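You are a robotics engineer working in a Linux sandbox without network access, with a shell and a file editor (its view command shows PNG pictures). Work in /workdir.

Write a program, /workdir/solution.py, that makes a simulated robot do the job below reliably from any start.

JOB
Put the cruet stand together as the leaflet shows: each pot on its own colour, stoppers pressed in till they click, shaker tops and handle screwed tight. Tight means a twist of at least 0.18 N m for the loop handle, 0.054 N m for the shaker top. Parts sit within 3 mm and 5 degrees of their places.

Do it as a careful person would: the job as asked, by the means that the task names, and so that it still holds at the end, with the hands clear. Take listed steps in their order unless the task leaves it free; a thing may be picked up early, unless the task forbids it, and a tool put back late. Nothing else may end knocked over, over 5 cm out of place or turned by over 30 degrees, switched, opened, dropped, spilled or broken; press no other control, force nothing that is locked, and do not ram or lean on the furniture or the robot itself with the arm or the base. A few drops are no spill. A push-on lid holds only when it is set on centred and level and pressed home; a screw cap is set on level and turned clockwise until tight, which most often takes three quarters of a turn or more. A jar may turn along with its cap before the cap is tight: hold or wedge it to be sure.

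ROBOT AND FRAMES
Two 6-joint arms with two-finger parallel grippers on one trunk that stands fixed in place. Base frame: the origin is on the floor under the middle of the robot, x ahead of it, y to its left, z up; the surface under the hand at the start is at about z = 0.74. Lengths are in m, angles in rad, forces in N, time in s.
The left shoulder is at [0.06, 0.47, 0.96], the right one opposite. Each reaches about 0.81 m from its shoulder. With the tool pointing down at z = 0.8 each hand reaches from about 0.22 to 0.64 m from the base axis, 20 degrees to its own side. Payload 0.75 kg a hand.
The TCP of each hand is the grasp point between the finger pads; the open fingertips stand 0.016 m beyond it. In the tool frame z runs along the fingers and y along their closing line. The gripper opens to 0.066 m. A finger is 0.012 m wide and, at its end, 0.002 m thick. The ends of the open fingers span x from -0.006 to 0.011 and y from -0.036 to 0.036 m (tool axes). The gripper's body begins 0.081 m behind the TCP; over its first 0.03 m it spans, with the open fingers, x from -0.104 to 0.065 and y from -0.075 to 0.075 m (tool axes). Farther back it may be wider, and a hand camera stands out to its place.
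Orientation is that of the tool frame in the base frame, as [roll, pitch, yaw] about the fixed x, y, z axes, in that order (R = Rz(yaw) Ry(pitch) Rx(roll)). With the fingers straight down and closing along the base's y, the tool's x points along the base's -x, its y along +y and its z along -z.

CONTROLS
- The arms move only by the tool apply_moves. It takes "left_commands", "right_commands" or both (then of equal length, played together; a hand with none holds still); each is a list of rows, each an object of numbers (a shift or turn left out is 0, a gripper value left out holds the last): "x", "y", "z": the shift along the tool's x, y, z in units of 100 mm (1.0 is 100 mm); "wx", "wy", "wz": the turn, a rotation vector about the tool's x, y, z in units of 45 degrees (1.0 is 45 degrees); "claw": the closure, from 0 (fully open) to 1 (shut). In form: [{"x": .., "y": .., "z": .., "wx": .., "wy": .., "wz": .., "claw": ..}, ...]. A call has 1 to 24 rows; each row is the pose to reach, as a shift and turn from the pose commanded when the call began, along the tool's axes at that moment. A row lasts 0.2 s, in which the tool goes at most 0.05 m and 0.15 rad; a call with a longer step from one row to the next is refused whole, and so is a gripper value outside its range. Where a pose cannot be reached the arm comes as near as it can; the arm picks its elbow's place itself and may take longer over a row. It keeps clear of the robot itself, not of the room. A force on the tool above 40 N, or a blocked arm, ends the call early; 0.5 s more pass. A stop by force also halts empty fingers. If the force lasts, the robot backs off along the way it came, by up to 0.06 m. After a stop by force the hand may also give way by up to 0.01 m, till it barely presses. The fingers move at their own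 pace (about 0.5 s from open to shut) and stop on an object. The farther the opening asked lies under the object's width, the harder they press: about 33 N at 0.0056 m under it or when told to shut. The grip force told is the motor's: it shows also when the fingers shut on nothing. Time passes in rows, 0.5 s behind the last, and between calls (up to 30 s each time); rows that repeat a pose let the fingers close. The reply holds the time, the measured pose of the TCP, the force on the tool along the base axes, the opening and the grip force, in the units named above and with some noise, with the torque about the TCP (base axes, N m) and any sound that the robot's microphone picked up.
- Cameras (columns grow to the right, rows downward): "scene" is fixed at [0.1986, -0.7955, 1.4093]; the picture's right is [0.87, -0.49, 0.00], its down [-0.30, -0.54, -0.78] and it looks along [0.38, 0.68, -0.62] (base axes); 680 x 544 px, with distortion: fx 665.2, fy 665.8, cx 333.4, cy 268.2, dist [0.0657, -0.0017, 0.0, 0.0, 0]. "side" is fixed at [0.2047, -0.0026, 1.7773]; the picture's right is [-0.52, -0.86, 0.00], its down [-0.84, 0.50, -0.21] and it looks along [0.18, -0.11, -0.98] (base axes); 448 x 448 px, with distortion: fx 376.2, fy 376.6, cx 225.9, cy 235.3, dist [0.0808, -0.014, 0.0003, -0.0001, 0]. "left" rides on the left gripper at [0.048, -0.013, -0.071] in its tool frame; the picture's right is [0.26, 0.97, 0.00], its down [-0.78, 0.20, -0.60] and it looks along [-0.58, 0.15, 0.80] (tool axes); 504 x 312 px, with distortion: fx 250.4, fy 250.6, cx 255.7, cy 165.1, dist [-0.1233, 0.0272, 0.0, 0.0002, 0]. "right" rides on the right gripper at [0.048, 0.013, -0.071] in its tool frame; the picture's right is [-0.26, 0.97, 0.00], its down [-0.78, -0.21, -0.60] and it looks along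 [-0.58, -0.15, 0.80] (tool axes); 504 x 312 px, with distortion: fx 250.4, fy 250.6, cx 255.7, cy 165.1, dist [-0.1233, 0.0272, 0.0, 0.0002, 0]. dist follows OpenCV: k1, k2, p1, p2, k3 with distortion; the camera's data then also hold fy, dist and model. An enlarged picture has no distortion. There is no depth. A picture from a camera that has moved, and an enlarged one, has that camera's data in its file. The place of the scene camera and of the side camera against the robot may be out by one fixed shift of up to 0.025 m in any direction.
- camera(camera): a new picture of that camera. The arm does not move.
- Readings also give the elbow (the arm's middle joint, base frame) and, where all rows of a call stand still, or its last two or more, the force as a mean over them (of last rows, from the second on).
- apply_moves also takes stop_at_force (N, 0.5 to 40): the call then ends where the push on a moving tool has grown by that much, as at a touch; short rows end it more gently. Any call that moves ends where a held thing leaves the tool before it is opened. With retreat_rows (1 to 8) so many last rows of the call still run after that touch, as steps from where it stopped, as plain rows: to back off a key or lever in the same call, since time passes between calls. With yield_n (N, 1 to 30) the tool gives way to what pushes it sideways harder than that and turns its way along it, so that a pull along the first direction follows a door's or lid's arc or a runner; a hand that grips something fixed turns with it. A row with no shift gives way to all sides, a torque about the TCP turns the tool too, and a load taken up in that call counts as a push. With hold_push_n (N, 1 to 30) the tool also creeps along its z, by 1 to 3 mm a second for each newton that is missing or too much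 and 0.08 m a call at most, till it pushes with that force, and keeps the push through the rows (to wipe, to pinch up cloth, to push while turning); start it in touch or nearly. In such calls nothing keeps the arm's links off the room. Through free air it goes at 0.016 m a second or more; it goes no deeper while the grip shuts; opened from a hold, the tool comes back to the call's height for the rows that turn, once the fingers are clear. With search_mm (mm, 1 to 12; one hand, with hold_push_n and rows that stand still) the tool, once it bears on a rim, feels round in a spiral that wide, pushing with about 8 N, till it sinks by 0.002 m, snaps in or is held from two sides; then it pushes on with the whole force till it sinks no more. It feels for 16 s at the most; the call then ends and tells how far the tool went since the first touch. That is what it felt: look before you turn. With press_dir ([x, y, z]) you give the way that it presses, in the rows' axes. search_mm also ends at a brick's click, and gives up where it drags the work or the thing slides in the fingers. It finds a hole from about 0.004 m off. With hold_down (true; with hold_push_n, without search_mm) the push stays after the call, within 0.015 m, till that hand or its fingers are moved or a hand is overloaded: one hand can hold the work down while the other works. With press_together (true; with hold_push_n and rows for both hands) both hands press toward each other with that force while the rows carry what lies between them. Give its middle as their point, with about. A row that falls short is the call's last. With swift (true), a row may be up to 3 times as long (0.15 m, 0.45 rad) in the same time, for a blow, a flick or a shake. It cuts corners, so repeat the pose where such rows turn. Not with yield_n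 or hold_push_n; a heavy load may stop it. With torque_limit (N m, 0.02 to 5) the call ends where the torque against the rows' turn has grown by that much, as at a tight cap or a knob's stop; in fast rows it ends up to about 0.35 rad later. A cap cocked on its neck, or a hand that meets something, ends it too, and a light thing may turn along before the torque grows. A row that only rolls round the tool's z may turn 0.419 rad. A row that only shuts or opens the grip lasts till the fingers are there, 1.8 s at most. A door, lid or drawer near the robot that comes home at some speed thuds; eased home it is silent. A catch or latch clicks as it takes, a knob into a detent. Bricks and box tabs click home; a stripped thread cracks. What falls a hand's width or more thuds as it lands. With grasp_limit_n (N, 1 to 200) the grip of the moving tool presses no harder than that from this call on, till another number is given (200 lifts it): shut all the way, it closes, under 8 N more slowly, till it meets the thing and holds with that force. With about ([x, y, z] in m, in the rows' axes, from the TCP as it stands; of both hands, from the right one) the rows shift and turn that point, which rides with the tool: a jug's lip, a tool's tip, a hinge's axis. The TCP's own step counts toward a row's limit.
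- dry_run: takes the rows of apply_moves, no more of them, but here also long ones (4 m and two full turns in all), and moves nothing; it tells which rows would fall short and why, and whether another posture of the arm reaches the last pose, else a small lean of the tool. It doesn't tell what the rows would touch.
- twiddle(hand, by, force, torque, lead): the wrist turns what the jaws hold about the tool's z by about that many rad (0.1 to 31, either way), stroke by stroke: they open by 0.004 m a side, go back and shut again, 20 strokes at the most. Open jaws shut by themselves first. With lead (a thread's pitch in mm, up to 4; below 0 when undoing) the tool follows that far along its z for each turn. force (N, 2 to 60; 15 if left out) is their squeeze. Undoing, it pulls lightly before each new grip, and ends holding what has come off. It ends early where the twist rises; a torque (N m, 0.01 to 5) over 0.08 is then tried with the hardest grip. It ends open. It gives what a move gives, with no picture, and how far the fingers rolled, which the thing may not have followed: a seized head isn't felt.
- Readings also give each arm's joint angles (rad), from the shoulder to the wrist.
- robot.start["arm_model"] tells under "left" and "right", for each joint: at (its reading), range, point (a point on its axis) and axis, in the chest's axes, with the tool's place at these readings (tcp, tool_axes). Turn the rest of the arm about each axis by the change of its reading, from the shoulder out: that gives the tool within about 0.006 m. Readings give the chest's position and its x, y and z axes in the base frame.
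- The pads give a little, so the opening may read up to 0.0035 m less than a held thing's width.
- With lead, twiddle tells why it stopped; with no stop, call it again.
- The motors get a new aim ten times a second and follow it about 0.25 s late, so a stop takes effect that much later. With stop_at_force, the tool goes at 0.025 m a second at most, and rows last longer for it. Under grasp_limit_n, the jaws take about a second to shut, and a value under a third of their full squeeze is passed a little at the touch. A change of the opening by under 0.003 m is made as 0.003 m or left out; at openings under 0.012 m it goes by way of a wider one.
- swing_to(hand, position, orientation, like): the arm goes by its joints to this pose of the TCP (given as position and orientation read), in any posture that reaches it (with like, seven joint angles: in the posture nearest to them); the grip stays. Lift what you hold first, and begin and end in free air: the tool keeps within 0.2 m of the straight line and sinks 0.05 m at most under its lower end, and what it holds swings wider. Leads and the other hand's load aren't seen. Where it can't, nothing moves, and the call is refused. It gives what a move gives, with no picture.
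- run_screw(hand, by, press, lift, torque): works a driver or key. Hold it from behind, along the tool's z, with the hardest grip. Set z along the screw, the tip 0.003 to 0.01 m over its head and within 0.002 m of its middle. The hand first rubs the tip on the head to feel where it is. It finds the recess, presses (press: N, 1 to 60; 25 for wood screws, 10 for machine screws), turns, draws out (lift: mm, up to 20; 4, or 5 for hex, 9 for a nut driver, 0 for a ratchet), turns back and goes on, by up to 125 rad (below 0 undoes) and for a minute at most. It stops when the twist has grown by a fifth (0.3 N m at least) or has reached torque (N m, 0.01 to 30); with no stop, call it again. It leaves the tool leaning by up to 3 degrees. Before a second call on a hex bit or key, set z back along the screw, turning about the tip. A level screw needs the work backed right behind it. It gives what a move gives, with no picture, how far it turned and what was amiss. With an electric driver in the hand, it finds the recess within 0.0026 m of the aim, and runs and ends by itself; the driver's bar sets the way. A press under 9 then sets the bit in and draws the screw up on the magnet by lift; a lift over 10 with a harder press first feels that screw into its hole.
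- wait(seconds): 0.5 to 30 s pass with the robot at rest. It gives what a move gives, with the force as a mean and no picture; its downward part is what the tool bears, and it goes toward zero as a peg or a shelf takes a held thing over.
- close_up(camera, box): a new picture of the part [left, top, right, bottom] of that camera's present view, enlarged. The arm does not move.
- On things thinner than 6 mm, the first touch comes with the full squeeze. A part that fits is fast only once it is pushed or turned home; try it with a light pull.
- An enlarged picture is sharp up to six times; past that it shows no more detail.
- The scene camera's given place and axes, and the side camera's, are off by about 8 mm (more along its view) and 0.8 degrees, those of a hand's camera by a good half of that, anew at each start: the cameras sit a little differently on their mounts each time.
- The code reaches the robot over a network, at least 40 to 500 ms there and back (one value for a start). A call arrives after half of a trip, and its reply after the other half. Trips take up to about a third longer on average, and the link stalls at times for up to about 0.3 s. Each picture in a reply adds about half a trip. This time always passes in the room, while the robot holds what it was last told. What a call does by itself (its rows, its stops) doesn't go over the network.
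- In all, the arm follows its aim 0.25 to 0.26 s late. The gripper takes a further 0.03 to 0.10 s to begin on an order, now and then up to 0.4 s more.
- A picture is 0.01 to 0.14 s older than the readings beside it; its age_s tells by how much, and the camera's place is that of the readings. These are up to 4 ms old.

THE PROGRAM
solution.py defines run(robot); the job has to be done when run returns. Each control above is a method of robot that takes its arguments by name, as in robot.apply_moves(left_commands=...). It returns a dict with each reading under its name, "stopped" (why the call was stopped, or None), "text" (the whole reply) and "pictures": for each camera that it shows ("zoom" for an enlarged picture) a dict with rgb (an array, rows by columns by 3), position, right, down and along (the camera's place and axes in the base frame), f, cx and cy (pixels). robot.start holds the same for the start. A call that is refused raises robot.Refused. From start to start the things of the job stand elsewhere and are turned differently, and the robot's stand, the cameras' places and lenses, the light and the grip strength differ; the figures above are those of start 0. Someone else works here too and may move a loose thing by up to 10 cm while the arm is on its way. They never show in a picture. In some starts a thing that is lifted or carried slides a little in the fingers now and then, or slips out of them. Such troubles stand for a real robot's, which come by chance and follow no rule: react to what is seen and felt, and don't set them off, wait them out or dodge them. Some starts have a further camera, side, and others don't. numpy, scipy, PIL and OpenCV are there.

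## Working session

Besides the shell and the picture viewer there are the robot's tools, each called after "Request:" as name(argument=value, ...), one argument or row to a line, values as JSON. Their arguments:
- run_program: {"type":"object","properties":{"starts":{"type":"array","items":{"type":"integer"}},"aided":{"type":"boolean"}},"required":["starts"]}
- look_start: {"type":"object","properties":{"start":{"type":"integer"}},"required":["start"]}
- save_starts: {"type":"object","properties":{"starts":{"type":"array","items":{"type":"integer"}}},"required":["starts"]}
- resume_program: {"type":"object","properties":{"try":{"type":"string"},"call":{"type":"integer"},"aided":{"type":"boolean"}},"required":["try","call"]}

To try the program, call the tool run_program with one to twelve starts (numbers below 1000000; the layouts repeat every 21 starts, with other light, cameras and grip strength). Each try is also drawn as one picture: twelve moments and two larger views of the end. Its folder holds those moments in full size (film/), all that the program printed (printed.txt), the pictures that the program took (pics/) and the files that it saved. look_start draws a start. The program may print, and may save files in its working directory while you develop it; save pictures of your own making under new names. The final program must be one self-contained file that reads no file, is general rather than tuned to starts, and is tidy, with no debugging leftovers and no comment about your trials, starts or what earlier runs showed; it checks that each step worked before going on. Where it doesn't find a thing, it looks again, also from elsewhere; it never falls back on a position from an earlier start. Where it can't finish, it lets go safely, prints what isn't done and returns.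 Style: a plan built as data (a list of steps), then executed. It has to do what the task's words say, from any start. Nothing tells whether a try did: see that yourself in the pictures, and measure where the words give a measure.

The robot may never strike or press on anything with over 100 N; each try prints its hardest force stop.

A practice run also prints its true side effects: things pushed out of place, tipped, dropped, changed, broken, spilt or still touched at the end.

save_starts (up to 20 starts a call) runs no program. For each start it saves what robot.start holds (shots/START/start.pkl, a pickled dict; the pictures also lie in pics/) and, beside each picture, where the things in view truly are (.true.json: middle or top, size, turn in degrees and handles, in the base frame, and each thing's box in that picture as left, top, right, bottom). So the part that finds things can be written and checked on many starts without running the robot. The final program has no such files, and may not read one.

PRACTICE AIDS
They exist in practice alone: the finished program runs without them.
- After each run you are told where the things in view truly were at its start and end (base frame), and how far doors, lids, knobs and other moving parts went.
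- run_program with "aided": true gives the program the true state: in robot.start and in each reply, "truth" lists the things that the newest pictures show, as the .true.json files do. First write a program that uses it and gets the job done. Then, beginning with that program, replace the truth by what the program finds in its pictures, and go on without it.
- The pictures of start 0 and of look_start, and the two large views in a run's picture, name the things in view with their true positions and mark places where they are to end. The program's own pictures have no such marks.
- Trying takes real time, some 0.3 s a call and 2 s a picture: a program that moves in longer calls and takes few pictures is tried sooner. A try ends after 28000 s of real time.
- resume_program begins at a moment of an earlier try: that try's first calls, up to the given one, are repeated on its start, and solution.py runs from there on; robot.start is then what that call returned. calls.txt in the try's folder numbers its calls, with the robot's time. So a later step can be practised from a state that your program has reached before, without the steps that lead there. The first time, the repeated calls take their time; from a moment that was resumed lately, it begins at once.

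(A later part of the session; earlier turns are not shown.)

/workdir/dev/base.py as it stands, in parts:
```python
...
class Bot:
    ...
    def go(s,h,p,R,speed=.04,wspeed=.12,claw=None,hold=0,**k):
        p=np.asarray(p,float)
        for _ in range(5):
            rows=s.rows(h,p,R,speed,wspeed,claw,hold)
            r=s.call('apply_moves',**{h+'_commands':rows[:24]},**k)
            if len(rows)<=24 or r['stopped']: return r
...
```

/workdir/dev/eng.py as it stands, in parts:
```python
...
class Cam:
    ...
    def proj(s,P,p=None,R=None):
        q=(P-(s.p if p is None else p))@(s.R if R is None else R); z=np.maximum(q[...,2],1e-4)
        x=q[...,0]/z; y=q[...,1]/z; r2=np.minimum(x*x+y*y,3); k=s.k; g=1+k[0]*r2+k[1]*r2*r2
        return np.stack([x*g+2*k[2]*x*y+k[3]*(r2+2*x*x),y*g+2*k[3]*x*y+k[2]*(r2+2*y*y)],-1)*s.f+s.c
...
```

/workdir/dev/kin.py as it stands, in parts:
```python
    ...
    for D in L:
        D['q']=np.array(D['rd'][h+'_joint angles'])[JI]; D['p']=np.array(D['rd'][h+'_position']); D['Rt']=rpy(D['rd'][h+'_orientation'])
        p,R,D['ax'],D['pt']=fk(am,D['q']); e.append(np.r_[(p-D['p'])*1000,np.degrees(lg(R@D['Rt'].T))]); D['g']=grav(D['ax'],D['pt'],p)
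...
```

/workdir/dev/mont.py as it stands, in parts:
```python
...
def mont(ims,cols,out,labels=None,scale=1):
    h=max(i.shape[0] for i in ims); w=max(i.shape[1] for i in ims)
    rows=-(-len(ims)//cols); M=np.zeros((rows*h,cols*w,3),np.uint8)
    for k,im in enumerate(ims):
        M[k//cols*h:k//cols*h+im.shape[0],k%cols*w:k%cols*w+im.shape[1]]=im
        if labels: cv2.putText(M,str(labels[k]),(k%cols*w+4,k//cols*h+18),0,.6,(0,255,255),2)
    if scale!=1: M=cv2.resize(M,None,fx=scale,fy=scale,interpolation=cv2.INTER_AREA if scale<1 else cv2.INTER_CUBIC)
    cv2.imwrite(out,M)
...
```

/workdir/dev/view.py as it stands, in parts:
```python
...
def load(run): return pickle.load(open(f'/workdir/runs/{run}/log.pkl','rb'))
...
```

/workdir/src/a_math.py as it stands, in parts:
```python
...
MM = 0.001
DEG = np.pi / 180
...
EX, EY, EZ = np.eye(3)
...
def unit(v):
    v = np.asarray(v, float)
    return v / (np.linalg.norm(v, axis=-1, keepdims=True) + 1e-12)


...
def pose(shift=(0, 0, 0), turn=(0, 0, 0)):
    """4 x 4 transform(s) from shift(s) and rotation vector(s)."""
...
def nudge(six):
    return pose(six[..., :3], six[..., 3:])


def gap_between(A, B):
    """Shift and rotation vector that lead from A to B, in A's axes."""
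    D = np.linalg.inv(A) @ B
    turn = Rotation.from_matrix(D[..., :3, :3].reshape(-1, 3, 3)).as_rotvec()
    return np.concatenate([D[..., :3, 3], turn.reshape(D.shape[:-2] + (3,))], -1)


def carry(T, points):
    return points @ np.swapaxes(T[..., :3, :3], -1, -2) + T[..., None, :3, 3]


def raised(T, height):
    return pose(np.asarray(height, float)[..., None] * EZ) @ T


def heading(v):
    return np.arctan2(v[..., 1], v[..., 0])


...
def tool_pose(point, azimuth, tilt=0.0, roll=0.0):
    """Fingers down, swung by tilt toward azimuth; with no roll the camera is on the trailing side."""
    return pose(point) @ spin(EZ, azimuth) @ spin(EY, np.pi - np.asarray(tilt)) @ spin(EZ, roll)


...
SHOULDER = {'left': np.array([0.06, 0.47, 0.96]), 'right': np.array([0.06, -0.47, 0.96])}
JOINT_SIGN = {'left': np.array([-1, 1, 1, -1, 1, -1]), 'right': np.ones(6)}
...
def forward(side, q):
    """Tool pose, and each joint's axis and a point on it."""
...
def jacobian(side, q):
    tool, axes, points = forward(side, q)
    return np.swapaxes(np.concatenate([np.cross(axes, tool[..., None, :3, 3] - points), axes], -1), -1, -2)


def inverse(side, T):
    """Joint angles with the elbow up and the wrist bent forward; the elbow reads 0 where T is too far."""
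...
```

```bash
cd /workdir; cat > src/b_arm.py <<'E'
from a_math import *


class Arm:
    """One arm, driven in true joint angles, with its sag and joint play taken out of the commands."""

    def __init__(self, robot, side, offset):
        self.robot, self.side, self.offset = robot, side, offset
        self.slack = np.zeros(6)
        self.read(robot.start)

    def read(self, reply):
        side = self.side
        T = pose(reply[side + '_position'], Rotation.from_euler('xyz', reply[side + '_orientation']).as_rotvec())
        q = np.delete(reply[side + '_joint angles'], 2) * JOINT_SIGN[side]
        now, J = forward(side, q)[0], jacobian(side, q)
        miss = (gap_between(now, T).reshape(2, 3) @ now[:3, :3].T).ravel()
        weight = np.repeat([1e8, 3e6], 3)
        self.reading = q + np.linalg.solve(J.T * weight @ J + 4e6 * np.eye(6), J.T * weight @ miss)
        self.gap = reply[side + '_finger_gap']
        self.force = np.array(reply[side + '_force'])
        self.reply = reply

    @property
    def q(self):
        return self.reading + self.offset

    @property
    def tool(self):
        return forward(self.side, self.q)[0]

    def aim(self, q, slack):
        """The command under which the joints come to rest at the reading q."""
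        points = forward(self.side, q)[2]
        _, _, elbow, wrist, _, tip = np.linalg.norm((points - SHOULDER[self.side])[:, :2], axis=1)
        droop = 2.16 * wrist + 0.8 * tip - 0.28
        sag = np.array([0, droop, 0.58, 0, 1.5 * (tip - wrist), 0])
        play = np.array([0.27, 0.18 + 0.48 * droop, 0.46, 0.14, 0.1, 0.22])
        return q + (play * slack - sag) * DEG

    def call(self, name, **arguments):
        reply = getattr(self.robot, name)(**arguments)
        self.read(reply)
        return reply

    def follow(self, path, step=0.04, claw=None, rest=0, **options):
        """Go through these joint angles; returns why the robot stopped early, if it did."""
        q, slack, legs = self.reading, self.slack, []
        last = first = self.aim(q, slack)
        for goal in np.reshape(path, (-1, 6)) - self.offset:
            slack = np.where(np.abs(goal - q) > 0.04 * DEG, np.sign(goal - q), slack)
            line = forward(self.side, np.linspace(q, goal, 9))[0]
            pace = np.linalg.norm(gap_between(line[:-1], line[1:]).reshape(-1, 2, 3), axis=2).max(0) * 8
            for between in np.linspace(q, goal, int(max(pace[0] / step, pace[1] / 0.135)) + 2)[1:]:
                command = self.aim(between, slack)
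                hop = np.linalg.norm(gap_between(*forward(self.side, [last, command])[0]).reshape(2, 3), axis=1)
                legs += [(c, slack) for c in np.linspace(last, command, int(max(hop / (0.049, 0.148))) + 2)[1:]]
                last = command
            q = goal
        legs += legs[-1:] * rest
        while legs:
            batch, legs = legs[:24], legs[24:]
            moves = gap_between(forward(self.side, first)[0], forward(self.side, [c for c, _ in batch])[0])
            first, self.slack = batch[-1]
            stopped = self.rows(moves, claw, **options)
            if stopped:
                return stopped
        return None

    def rows(self, moves, claw=None, **options):
        scaled = np.reshape(moves, (-1, 6)) / np.repeat([0.1, np.pi / 4], 3)
        rows = [dict(zip(('x', 'y', 'z', 'wx', 'wy', 'wz'), map(float, row))) for row in scaled]
        if claw is not None:
            rows = [dict(row, claw=float(claw)) for row in rows]
        return self.call('apply_moves', **{self.side + '_commands': rows}, **options)['stopped']

    def line(self, goal, step=0.02, **options):
        """Straight to this pose of the tool."""
        start = self.tool
        way = gap_between(start, goal)
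        count = int(max(np.linalg.norm(way[:3]) / step, np.linalg.norm(way[3:]) / 0.12)) + 1
        path = inverse(self.side, start @ nudge(np.linspace(0, 1, count + 1)[1:, None] * way))
        return self.follow(np.unwrap(np.vstack([self.q, path]), axis=0)[1:], step * 1.2, **options)

    def settle(self, goal, point=(0, 0, 0), within=0.7 * MM, tries=4):
        """Bring a point that rides with the tool to where it would be with the tool at goal."""
        point = np.append(point, 1)
        for _ in range(tries):
            now = self.tool
            miss = ((goal - now) @ point)[:3]
            if np.linalg.norm(gap_between(now, goal)[3:]) > 1.2 * DEG:
                self.line(goal)
            elif np.linalg.norm(miss * (1, 1, 0.5)) > within:
                _, axes, points = forward(self.side, self.q)
                J = np.cross(axes[:3], (now @ point)[:3] - points[:3]).T
                change = np.linalg.solve(J.T @ J + 2e-4 * np.eye(3), J.T @ miss)
                self.follow(self.q + np.append(change, np.zeros(3)))
            else:
                break
        return ((goal - self.tool) @ point)[:3]

    def jaws(self, gap, **options):
        self.rows(np.zeros(6), np.clip(1 - gap / 0.066, 0, 1), **options)
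E
cat > dev/rec.py <<'E'
"""recording proxy + log reader"""
import pickle, time, numpy as np, cv2
def _pack(r):
    r=dict(r)
    if r.get('pictures'):
        r['pictures']={k:dict(p,rgb=cv2.imencode('.png',p['rgb'],[cv2.IMWRITE_PNG_COMPRESSION,1])[1].tobytes()) for k,p in r['pictures'].items()}
    return r
def unpack(r):
    r=dict(r)
    if r.get('pictures'):
        r['pictures']={k:dict(p,rgb=cv2.imdecode(np.frombuffer(p['rgb'],np.uint8),1)) for k,p in r['pictures'].items()}
    return r
class Rec:
    def __init__(s,robot):
        s._r=robot; s.start=robot.start; s.Refused=robot.Refused; s._f=open('rec.pkl','wb'); s.n=0; s.truth=robot.start.get('truth'); s.clock=0
        pickle.dump(('start',{},_pack(robot.start)),s._f)
    def note(s,tag,**k): pickle.dump(('note',dict(k,tag=tag),{}),s._f); s._f.flush()
    def __getattr__(s,name):
        def f(**k):
            try: r=getattr(s._r,name)(**k)
            except s.Refused as e:
                pickle.dump((name,k,{'refused':str(e)}),s._f); s._f.flush(); raise
            s.n+=1; s.clock=r.get('clock',s.clock); s.truth=r.get('truth',s.truth)
            pickle.dump((name,k,_pack(r)),s._f); s._f.flush(); return r
        return f
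def read(run):
    import glob
    f=open(glob.glob(f'/workdir/runs/{run}/rec.pkl')[0],'rb'); out=[]
    while True:
        try: out.append(pickle.load(f))
        except Exception: return out
E
cat > solution.py <<'E'
import sys; sys.path[:0]=['/workdir/src','/workdir/dev']
from b_arm import *; from rec import Rec
np.set_printoptions(precision=2,suppress=True,linewidth=200)
def run(robot):
    r=Rec(robot); A={h:Arm(r,h,np.zeros(6)) for h in ('left','right')}
    a=A['left']; a.follow(inverse('left',tool_pose([.3,.5,1.1],0)))
    a=A['right']; sc=robot.start['pictures']['scene']; cp=np.array(sc['position']); Rc=np.stack([sc['right'],sc['down'],sc['along']],1)
    def zoom(P,half):
        q=(P-cp)@Rc; u=q[:2]/q[2]*sc['f']+[sc['cx'],sc['cy']]; h=half/q[2]*sc['f']
        r.close_up(camera='scene',box=[float(u[0]-h*1.25),float(u[1]-h),float(u[0]+h*1.25),float(u[1]+h)])
    P=np.array([.45,-.40,1.03]); ray=unit(P-cp); z=unit(np.cross(ray,EZ)); 
    down=np.cross(ray,z); z=unit(z*.5+down*np.sign(-down[2])*.87)
    for k in range(4):
        y=[ray,np.cross(z,ray),-ray,-np.cross(z,ray)][k]; T=np.eye(4); T[:3,:3]=np.stack([np.cross(y,z),y,z],1); T[:3,3]=P
        q=inverse('right',T); print(q)
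        a.follow(q); e=gap_between(a.tool,T); print('first',e[:3]*1000,e[3:]/DEG,a.settle(T)*1000)
        for gap in ((.066,.036,0.) if k==1 else (.066,)):
            a.jaws(gap); r.note('grip',k=k,gap=a.gap,q=a.reading)
            zoom(P-z*.075,.12); zoom(P-z*.03,.055)
        a.jaws(.066)
    T=tool_pose([.36,-.3,.95],0); a.follow(inverse('right',T))
    for gap in (.066,.05,.036,.02,.012,0):
        a.jaws(gap); print(gap,a.gap); r.note('hand',gap=a.gap); r.camera(camera='right')
    a.jaws(.066)
    rng=np.random.default_rng(0)
    for i in range(14):
        az=rng.uniform(0,.8); d=rng.uniform(.36,.56); T=tool_pose(SHOULDER['right']+[d*np.cos(az),d*np.sin(az),.02],az,rng.choice([0,0,.5]),rng.uniform(-1.5,1.5))
        a.follow(inverse('right',T)); e=(T-a.tool)[:3,3]*1000; n=r.n; e2=a.settle(T)*1000; n=r.n-n
        T=raised(T,-.04); a.line(T,.01); e3=(T-a.tool)[:3,3]*1000; print(round(d,2),e,n,e2,e3,gap_between(a.tool,T)[3:]/DEG)
E
```

```text
(no output)
```

Request:
run_program(
  starts=[0],
)

```text
start 0: the program ran to its end; ended at 174 s after 115 calls; force stops 0; side effects: none; picture: runs/008_start0/film.png
truly, at the start (base frame, m): cruet base middle [0.631, -0.092, 0.777], turned 91.0 degrees; spacer collar middle [0.356, -0.363, 0.755], turned -88.0 degrees; ring gallery middle [0.549, 0.096, 0.75], turned 93.0 degrees; oil cruet middle [0.598, -0.263, 0.794], turned -116.0 degrees; vinegar cruet middle [0.577, -0.342, 0.794], turned -126.0 degrees; sauce cruet middle [0.711, -0.421, 0.794], turned -6.0 degrees; salt shaker middle [0.634, -0.421, 0.77], turned 70.0 degrees; mustard crock middle [0.494, -0.359, 0.766], turned -59.0 degrees; mustard liner middle [0.421, -0.42, 0.765], turned 39.0 degrees; mustard lid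 middle [0.528, -0.423, 0.753], turned -69.0 degrees; pepper shaker middle [0.691, -0.294, 0.77], turned 60.0 degrees; loop handle middle [0.306, -0.06, 0.747], turned 34.0 degrees; oil stopper middle [0.364, 0.24, 0.75], turned 133.0 degrees; vinegar stopper middle [0.291, 0.032, 0.75], turned -155.0 degrees; sauce stopper middle [0.307, 0.184, 0.75], turned -41.0 degrees; shaker top middle [0.443, -0.28, 0.75], turned 12.0 degrees
truly, at the end (base frame, m): cruet base middle [0.631, -0.092, 0.777], turned 91.0 degrees; spacer collar middle [0.356, -0.363, 0.755], turned -88.0 degrees; ring gallery middle [0.549, 0.096, 0.75], turned 93.0 degrees; oil cruet middle [0.598, -0.263, 0.794], turned -116.0 degrees; vinegar cruet middle [0.577, -0.342, 0.794], turned -126.0 degrees; sauce cruet middle [0.711, -0.421, 0.794], turned -6.0 degrees; salt shaker middle [0.634, -0.421, 0.77], turned 70.0 degrees; mustard crock middle [0.494, -0.359, 0.766], turned -59.0 degrees; mustard liner middle [0.421, -0.42, 0.765], turned 39.0 degrees; mustard lid middle [0.528, -0.423, 0.753], turned -69.0 degrees; pepper shaker middle [0.691, -0.294, 0.77], turned 60.0 degrees; loop handle middle [0.306, -0.06, 0.747], turned 34.0 degrees; oil stopper middle [0.364, 0.24, 0.75], turned 133.0 degrees; vinegar stopper middle [0.291, 0.032, 0.75], turned -155.0 degrees; sauce stopper middle [0.307, 0.184, 0.75], turned -41.0 degrees; shaker top middle [0.443, -0.28, 0.75], turned 12.0 degrees
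[ 0.53  0.25  1.56 -0.77  1.66  0.97]
first [-2.46 -1.26 -1.05] [ 0.3  -0.6   0.13] [-0.38  0.06 -0.94]
[ 0.53  0.25  1.56 -0.77  1.66  2.54]
first [-1.5   0.72 -2.2 ] [-0.07  0.32  0.68] [-0.22  0.95 -1.01]
[ 0.53  0.25  1.56 -0.77  1.66 -2.17]
first [-0.86  2.28  0.49] [-0.32  0.15 -0.04] [-0.4   0.09  0.17]
[ 0.53  0.25  1.56 -0.77  1.66 -0.6 ]
first [-2.9  -0.14 -0.17] [-0.02 -0.27 -0.24] [-0.48 -0.02  0.68]
0.066 0.0659
0.05 0.0499
0.036 0.0358
0.02 0.0198
0.012 0.0122
0 0.0
0.41 [ 0.23 -1.43  0.46] 2 [ 0.39 -0.24 -0.25] [-0.49  0.27 -0.22] [-0.3  -0.05 -0.02]
0.54 [-1.52  0.81  0.91] 4 [-0.86  0.33 -1.19] [-0.95  1.82 -2.9 ] [0.14 0.54 0.1 ]
0.47 [ 0.83 -2.16  1.27] 4 [0.13 0.25 0.98] [ 0.77 -1.25 -1.09] [ 0.14 -0.02  0.29]
0.53 [ 0.93  0.4  -0.58] 1 [-0.29 -0.21  0.23] [-0.77 -1.03 -0.73] [0.04 0.13 0.23]
0.4 [-1.15 -0.89  0.67] 1 [ 0.17 -0.59  0.28] [ 0.8  -0.99 -0.79] [0.12 0.02 0.35]
0.44 [-0.38  3.07  0.63] 4 [-0.11  0.45  0.74] [ 1.59 -0.46  1.18] [ 0.12  0.4  -0.68]
0.49 [-0.4  -1.24 -0.9 ] 4 [ 0.99  0.45 -1.3 ] [-1.39  0.45 -0.24] [-0.12  0.27 -0.02]
0.56 [ 1.18 -1.38  1.39] 4 [2.4  0.53 0.94] [ -2.7   -0.17 -14.9 ] [1.39 0.37 0.33]
0.49 [-0.61 -1.3  10.4 ] 2 [-0.25  0.31 -0.25] [ 0.77 -0.71 -0.17] [ 0.02 -0.13  0.17]
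0.5 [0.59 1.17 0.26] 1 [-0.48 -0.17  0.66] [0.52 0.13 0.6 ] [-0.22 -0.19  0.59]
0.46 [-0.51 -0.33 -0.39] 0 [-0.51 -0.33 -0.39] [ 0.27 -0.36 -0.42] [-0.08  0.38  0.22]
0.47 [-0.04  0.12  2.35] 4 [ 0.6  -0.2  -0.05] [-0.59  1.23  0.57] [-0.1  -0.26 -0.39]
0.43 [ 1.18 -0.37  0.51] 1 [-0.4  -0.24  0.49] [-1.06  1.2  -1.65] [0.27 0.3  0.13]
0.48 [ 0.1  -2.32  0.78] 3 [-0.4  -0.44  0.16] [-0.13 -0.42 -0.43] [-0.02  0.03 -0.21]
```

```bash
cd /workdir; cat > tmp/g1.py <<'E'
import sys; sys.path[:0]=['/workdir/src','/workdir/dev']
from a_math import *; import rec; from eng import Cam; from mont import mont
L=rec.read('008_start0'); ims=[]; ims2=[]; hand=[]
for i,l in enumerate(L):
    if l[0]=='note' and l[1]['tag']=='grip':
        for j,out in ((1,ims),(2,ims2)):
            c=Cam(rec.unpack(L[i+j][2])['pictures']['zoom']); im=(255*(c.rgb[:,:,::-1]/255)**.6).astype(np.uint8).copy(); T=forward('right',l[1]['q'])[0]
            for ax,col in zip(np.eye(3),((0,0,255),(0,255,0),(255,0,0))):
                a,b=c.proj(carry(T,np.array([0*ax,ax*.02]))).astype(int); cv2.line(im,tuple(a),tuple(b),col,1)
            out.append(im)
    if l[0]=='note' and l[1]['tag']=='hand': hand.append(rec.unpack(L[i+1][2])['pictures']['right']['rgb'][:,:,::-1])
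mont(ims,3,'tmp/m.png',scale=.85); mont(hand,3,'tmp/m2.png')
E
python3 tmp/g1.py
```

```text
(no output)
```

View /workdir/tmp/m.png

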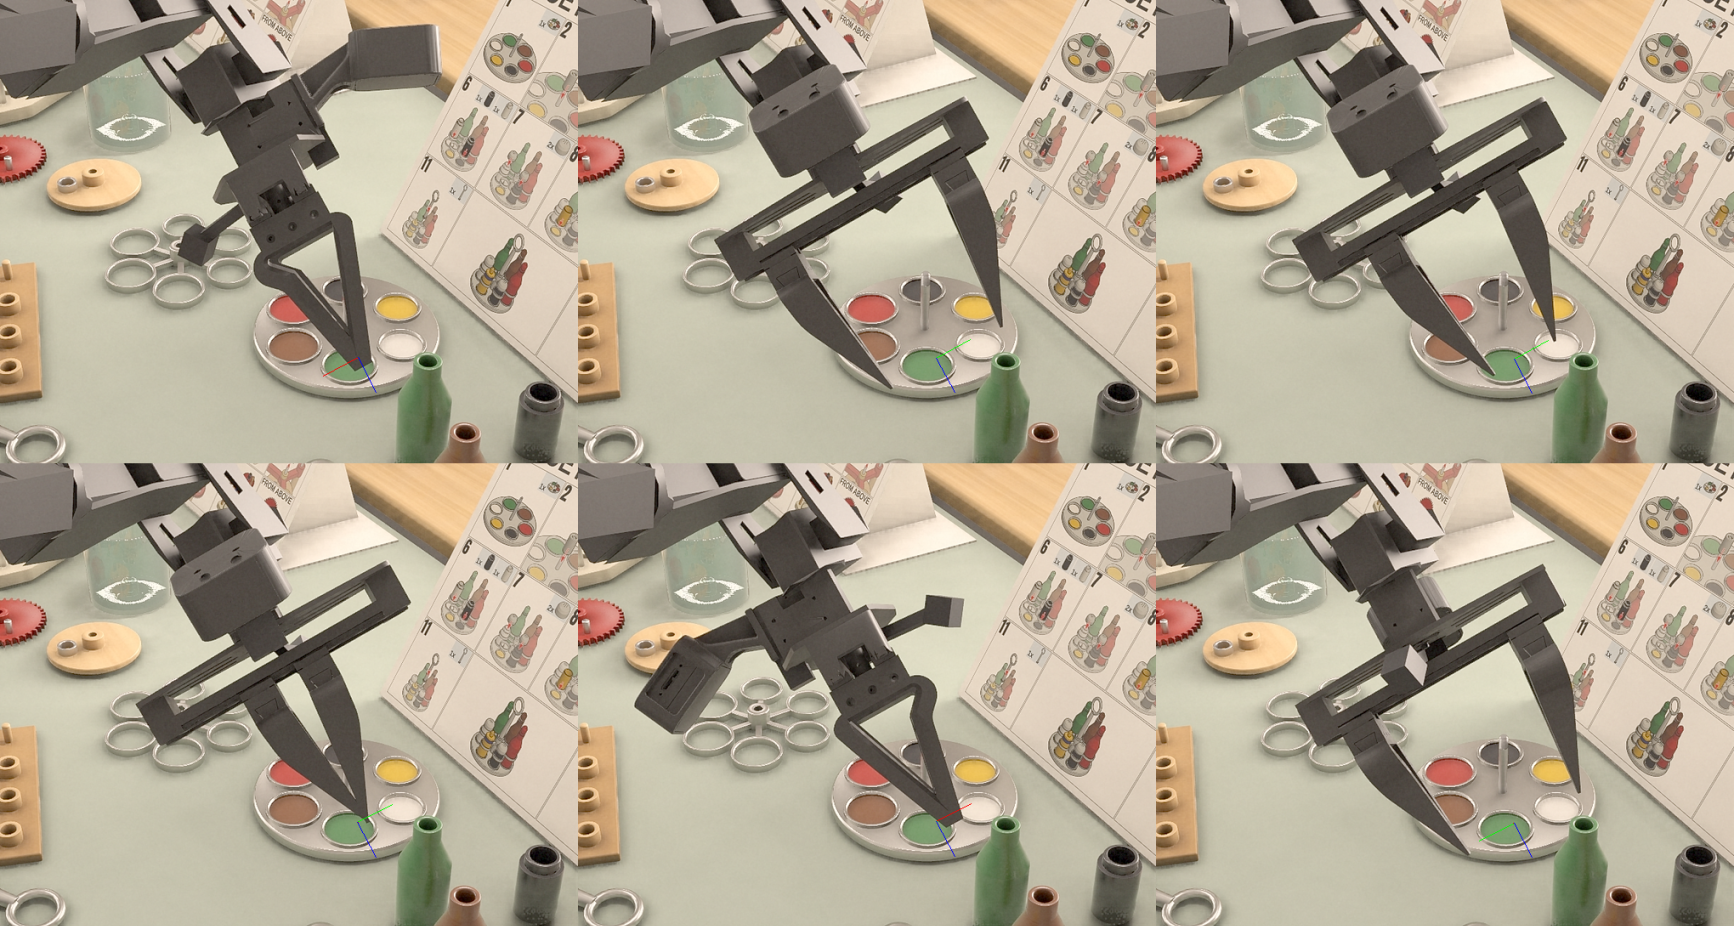

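View /workdir/tmp/m2.png

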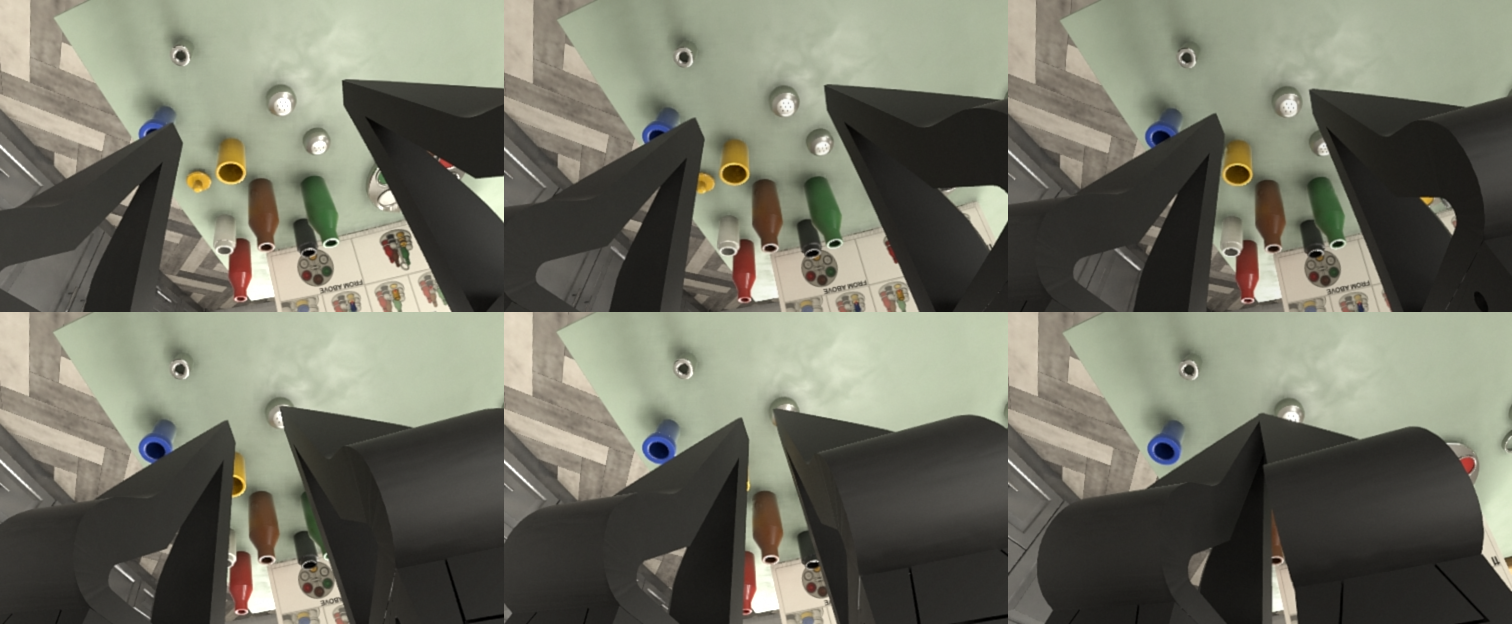

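```bash
cd /workdir; cat > tmp/g2.py <<'E'
import sys; sys.path[:0]=['/workdir/src','/workdir/dev']
from a_math import *; import rec; from eng import Cam; from mont import mont
L=rec.read('008_start0'); ims=[]
S=4.
for i,l in enumerate(L):
    if l[0]=='note' and l[1]['tag']=='grip' and (l[1]['k'],round(l[1]['gap'],2)) in ((0,.07),(1,.04),(2,.07)):
        k=l[1]['k']; c=Cam(rec.unpack(L[i+1][2])['pictures']['zoom']); T=forward('right',l[1]['q'])[0]
        a,z=np.meshgrid(np.arange(-120,110,1/S)if k!=1 else np.arange(-90,100,1/S),np.arange(-175,25,1/S))
        P=np.stack([a,0*a+(-25 if k==0 else 25),z] if k!=1 else [0*a,a,z],-1)/1000
        uv=c.proj(carry(T,P.reshape(-1,3))).reshape(a.shape+(2,)).astype(np.float32)
        im=cv2.remap((255*(c.rgb[:,:,::-1]/255)**.55).astype(np.uint8),uv[...,0],uv[...,1],cv2.INTER_CUBIC)
        for v in range(-200,200,10):
            x=int((v-a[0,0])*S); y=int((v-z[0,0])*S); o=im.copy()
            cv2.line(o,(x,0),(x,2000),(0,255,255),1); cv2.line(o,(0,y),(2000,y),(0,255,255),1); im=cv2.addWeighted(im,.6,o,.4,0)
            if v%20==0: cv2.putText(im,str(v),(x-10,790),0,.45,(0,0,200),1); cv2.putText(im,str(v),(0,y+4),0,.45,(0,0,200),1)
        ims.append(im)
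cv2.imwrite('tmp/m.png',np.hstack(ims[:2]))
E
python3 tmp/g2.py
```

```text
(no output)
```

View /workdir/tmp/m.png

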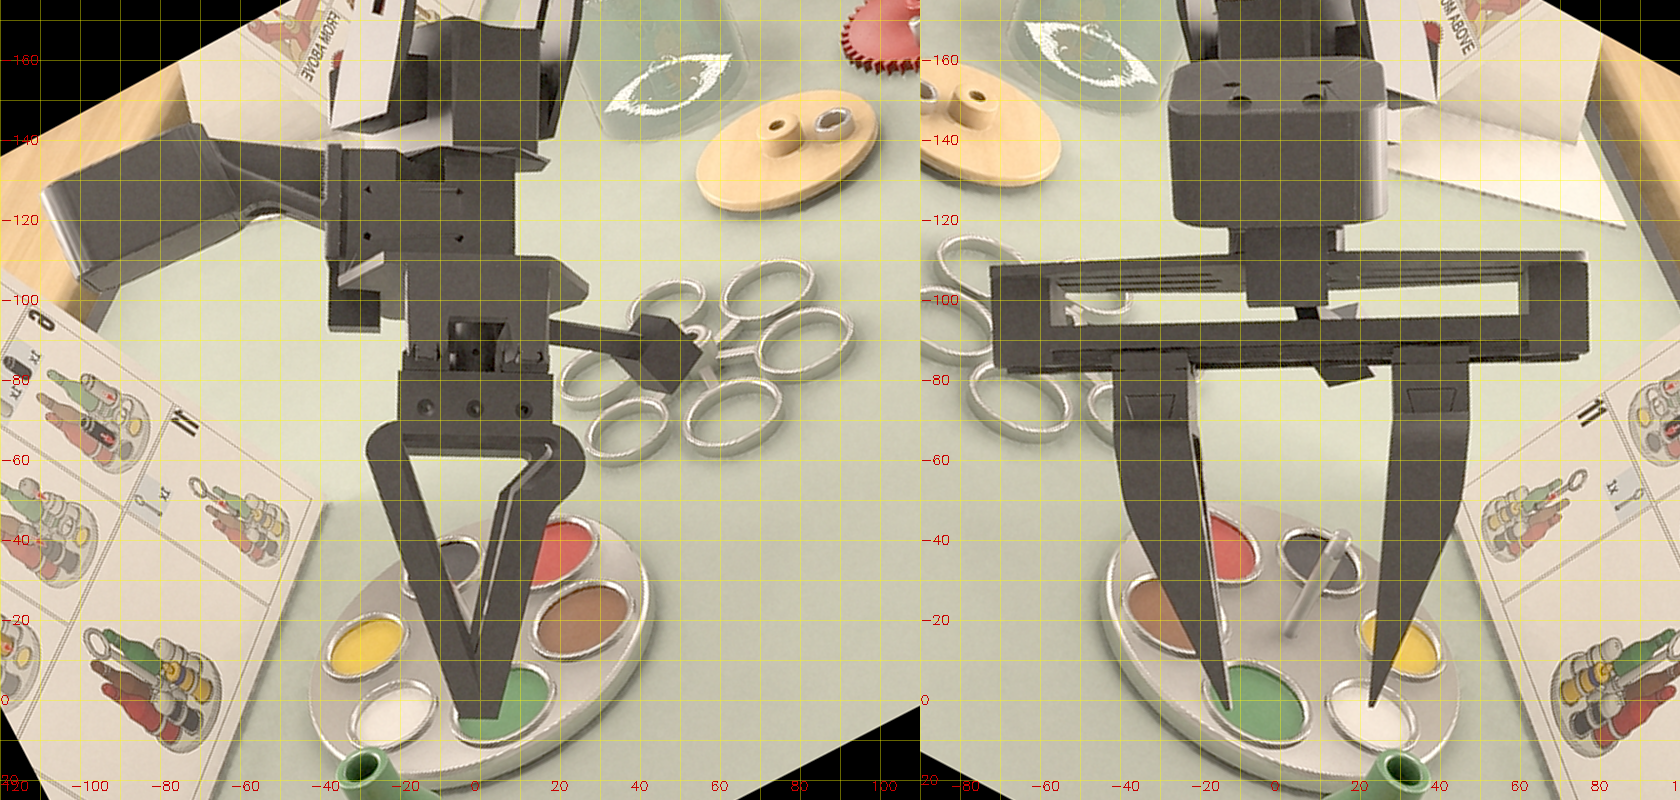

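```bash
cd /workdir; cat > solution.py <<'E'
import sys; sys.path[:0]=['/workdir/src','/workdir/dev']
from b_arm import *; from rec import Rec
np.set_printoptions(precision=2,suppress=True,linewidth=200)
def margin(q): return np.minimum(np.minimum(q-JOINT_LOW,JOINT_HIGH-q).min(-1),np.minimum(q[...,2]-.55,q[...,4]-.3))
def run(robot):
    r=Rec(robot); A={h:Arm(r,h,np.zeros(6)) for h in ('left','right')}
    base=np.array([t for t in robot.start['truth'] if t['name']=='cruet base'][0]['centre'])-[0,0,.02]
    def at(h,d,az,z,tilt,roll):
        m=1 if h=='right' else -1; az=m*az*DEG
        return inverse(h,tool_pose([.06+d*np.cos(az),-m*.47+d*np.sin(az),z],az,tilt*DEG,m*roll*DEG))
    for h in A:
        A[h].line(raised(A[h].tool,max(0,1.02-A[h].tool[2,3])),.04); A[h].follow(at(h,.25,-15,1.08,0,0))
    r.note('scene')
    for x in (0,340):
        for y in (0,272): r.close_up(camera='scene',box=[x,y,x+340,y+272])
    if 'side' in robot.start['pictures']: r.close_up(camera='side',box=[60,20,400,360])
    for h,a in A.items():
        m=1 if h=='right' else -1
        for v in ((.25,15,1.08,0,0),(.45,60,1.05,0,55),(.58,52,1.0,30,140),(.60,15,1.0,30,140),(.42,35,1.02,30,140)):
            q=at(h,*v); a.follow(q,rest=1); r.note('survey',side=h,q=a.reading,gap=a.gap,v=v); r.camera(camera=h)
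            if margin(q)<0: print(h,v,q)
            for x in (0,252):
                for y in (0,156): r.close_up(camera=h,box=[x,y,x+252,y+156])
        rng=np.random.default_rng(0); n=4000; az0=heading(base-SHOULDER[h])
        T=tool_pose(np.zeros((n,3)),az0+rng.uniform(-1.2,1.2,n),rng.uniform(0,.9,n),rng.uniform(-3,3,n))
        eye=np.array([.048,m*.013,-.071]); sight=unit([-.38,-m*.097,.955]); d=rng.uniform(.26,.36,n)
        T[:,:3,3]=base-np.einsum('nij,nj->ni',T[:,:3,:3],eye+sight*d[:,None]); Q=inverse(h,T)
        ok=(margin(Q)>0)&(T[:,2,3]>.9)&(T[:,0,3]<base[0]-.03)&(np.abs(Q[:,3])<1.4); Q=Q[ok]; d=d[ok]
        pick=[int(Q[:,5].argmax())]
        while len(pick)<6: pick.append(int(np.linalg.norm((Q[:,None]-Q[pick])*[3,1,1,1.5,1.5,1],axis=2).min(1).argmax()))
        print(h,ok.sum())
        for i in sorted(pick,key=lambda i:-m*Q[i,5]):
            up=lambda q:q-[0,.25,0,0,0,0]
            a.follow([up(a.q),up(Q[i]),Q[i]],rest=1); r.note('cal',side=h,q=a.reading,gap=a.gap); r.camera(camera=h)
            w=250*.135/d[i]; r.close_up(camera=h,box=[256-w*1.3,max(0,100-w*.85),256+w*1.3,100+w*.85])
        a.follow([up(a.q),at(h,.25,-15,1.08,0,0)])
E
```

```text
(no output)
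```

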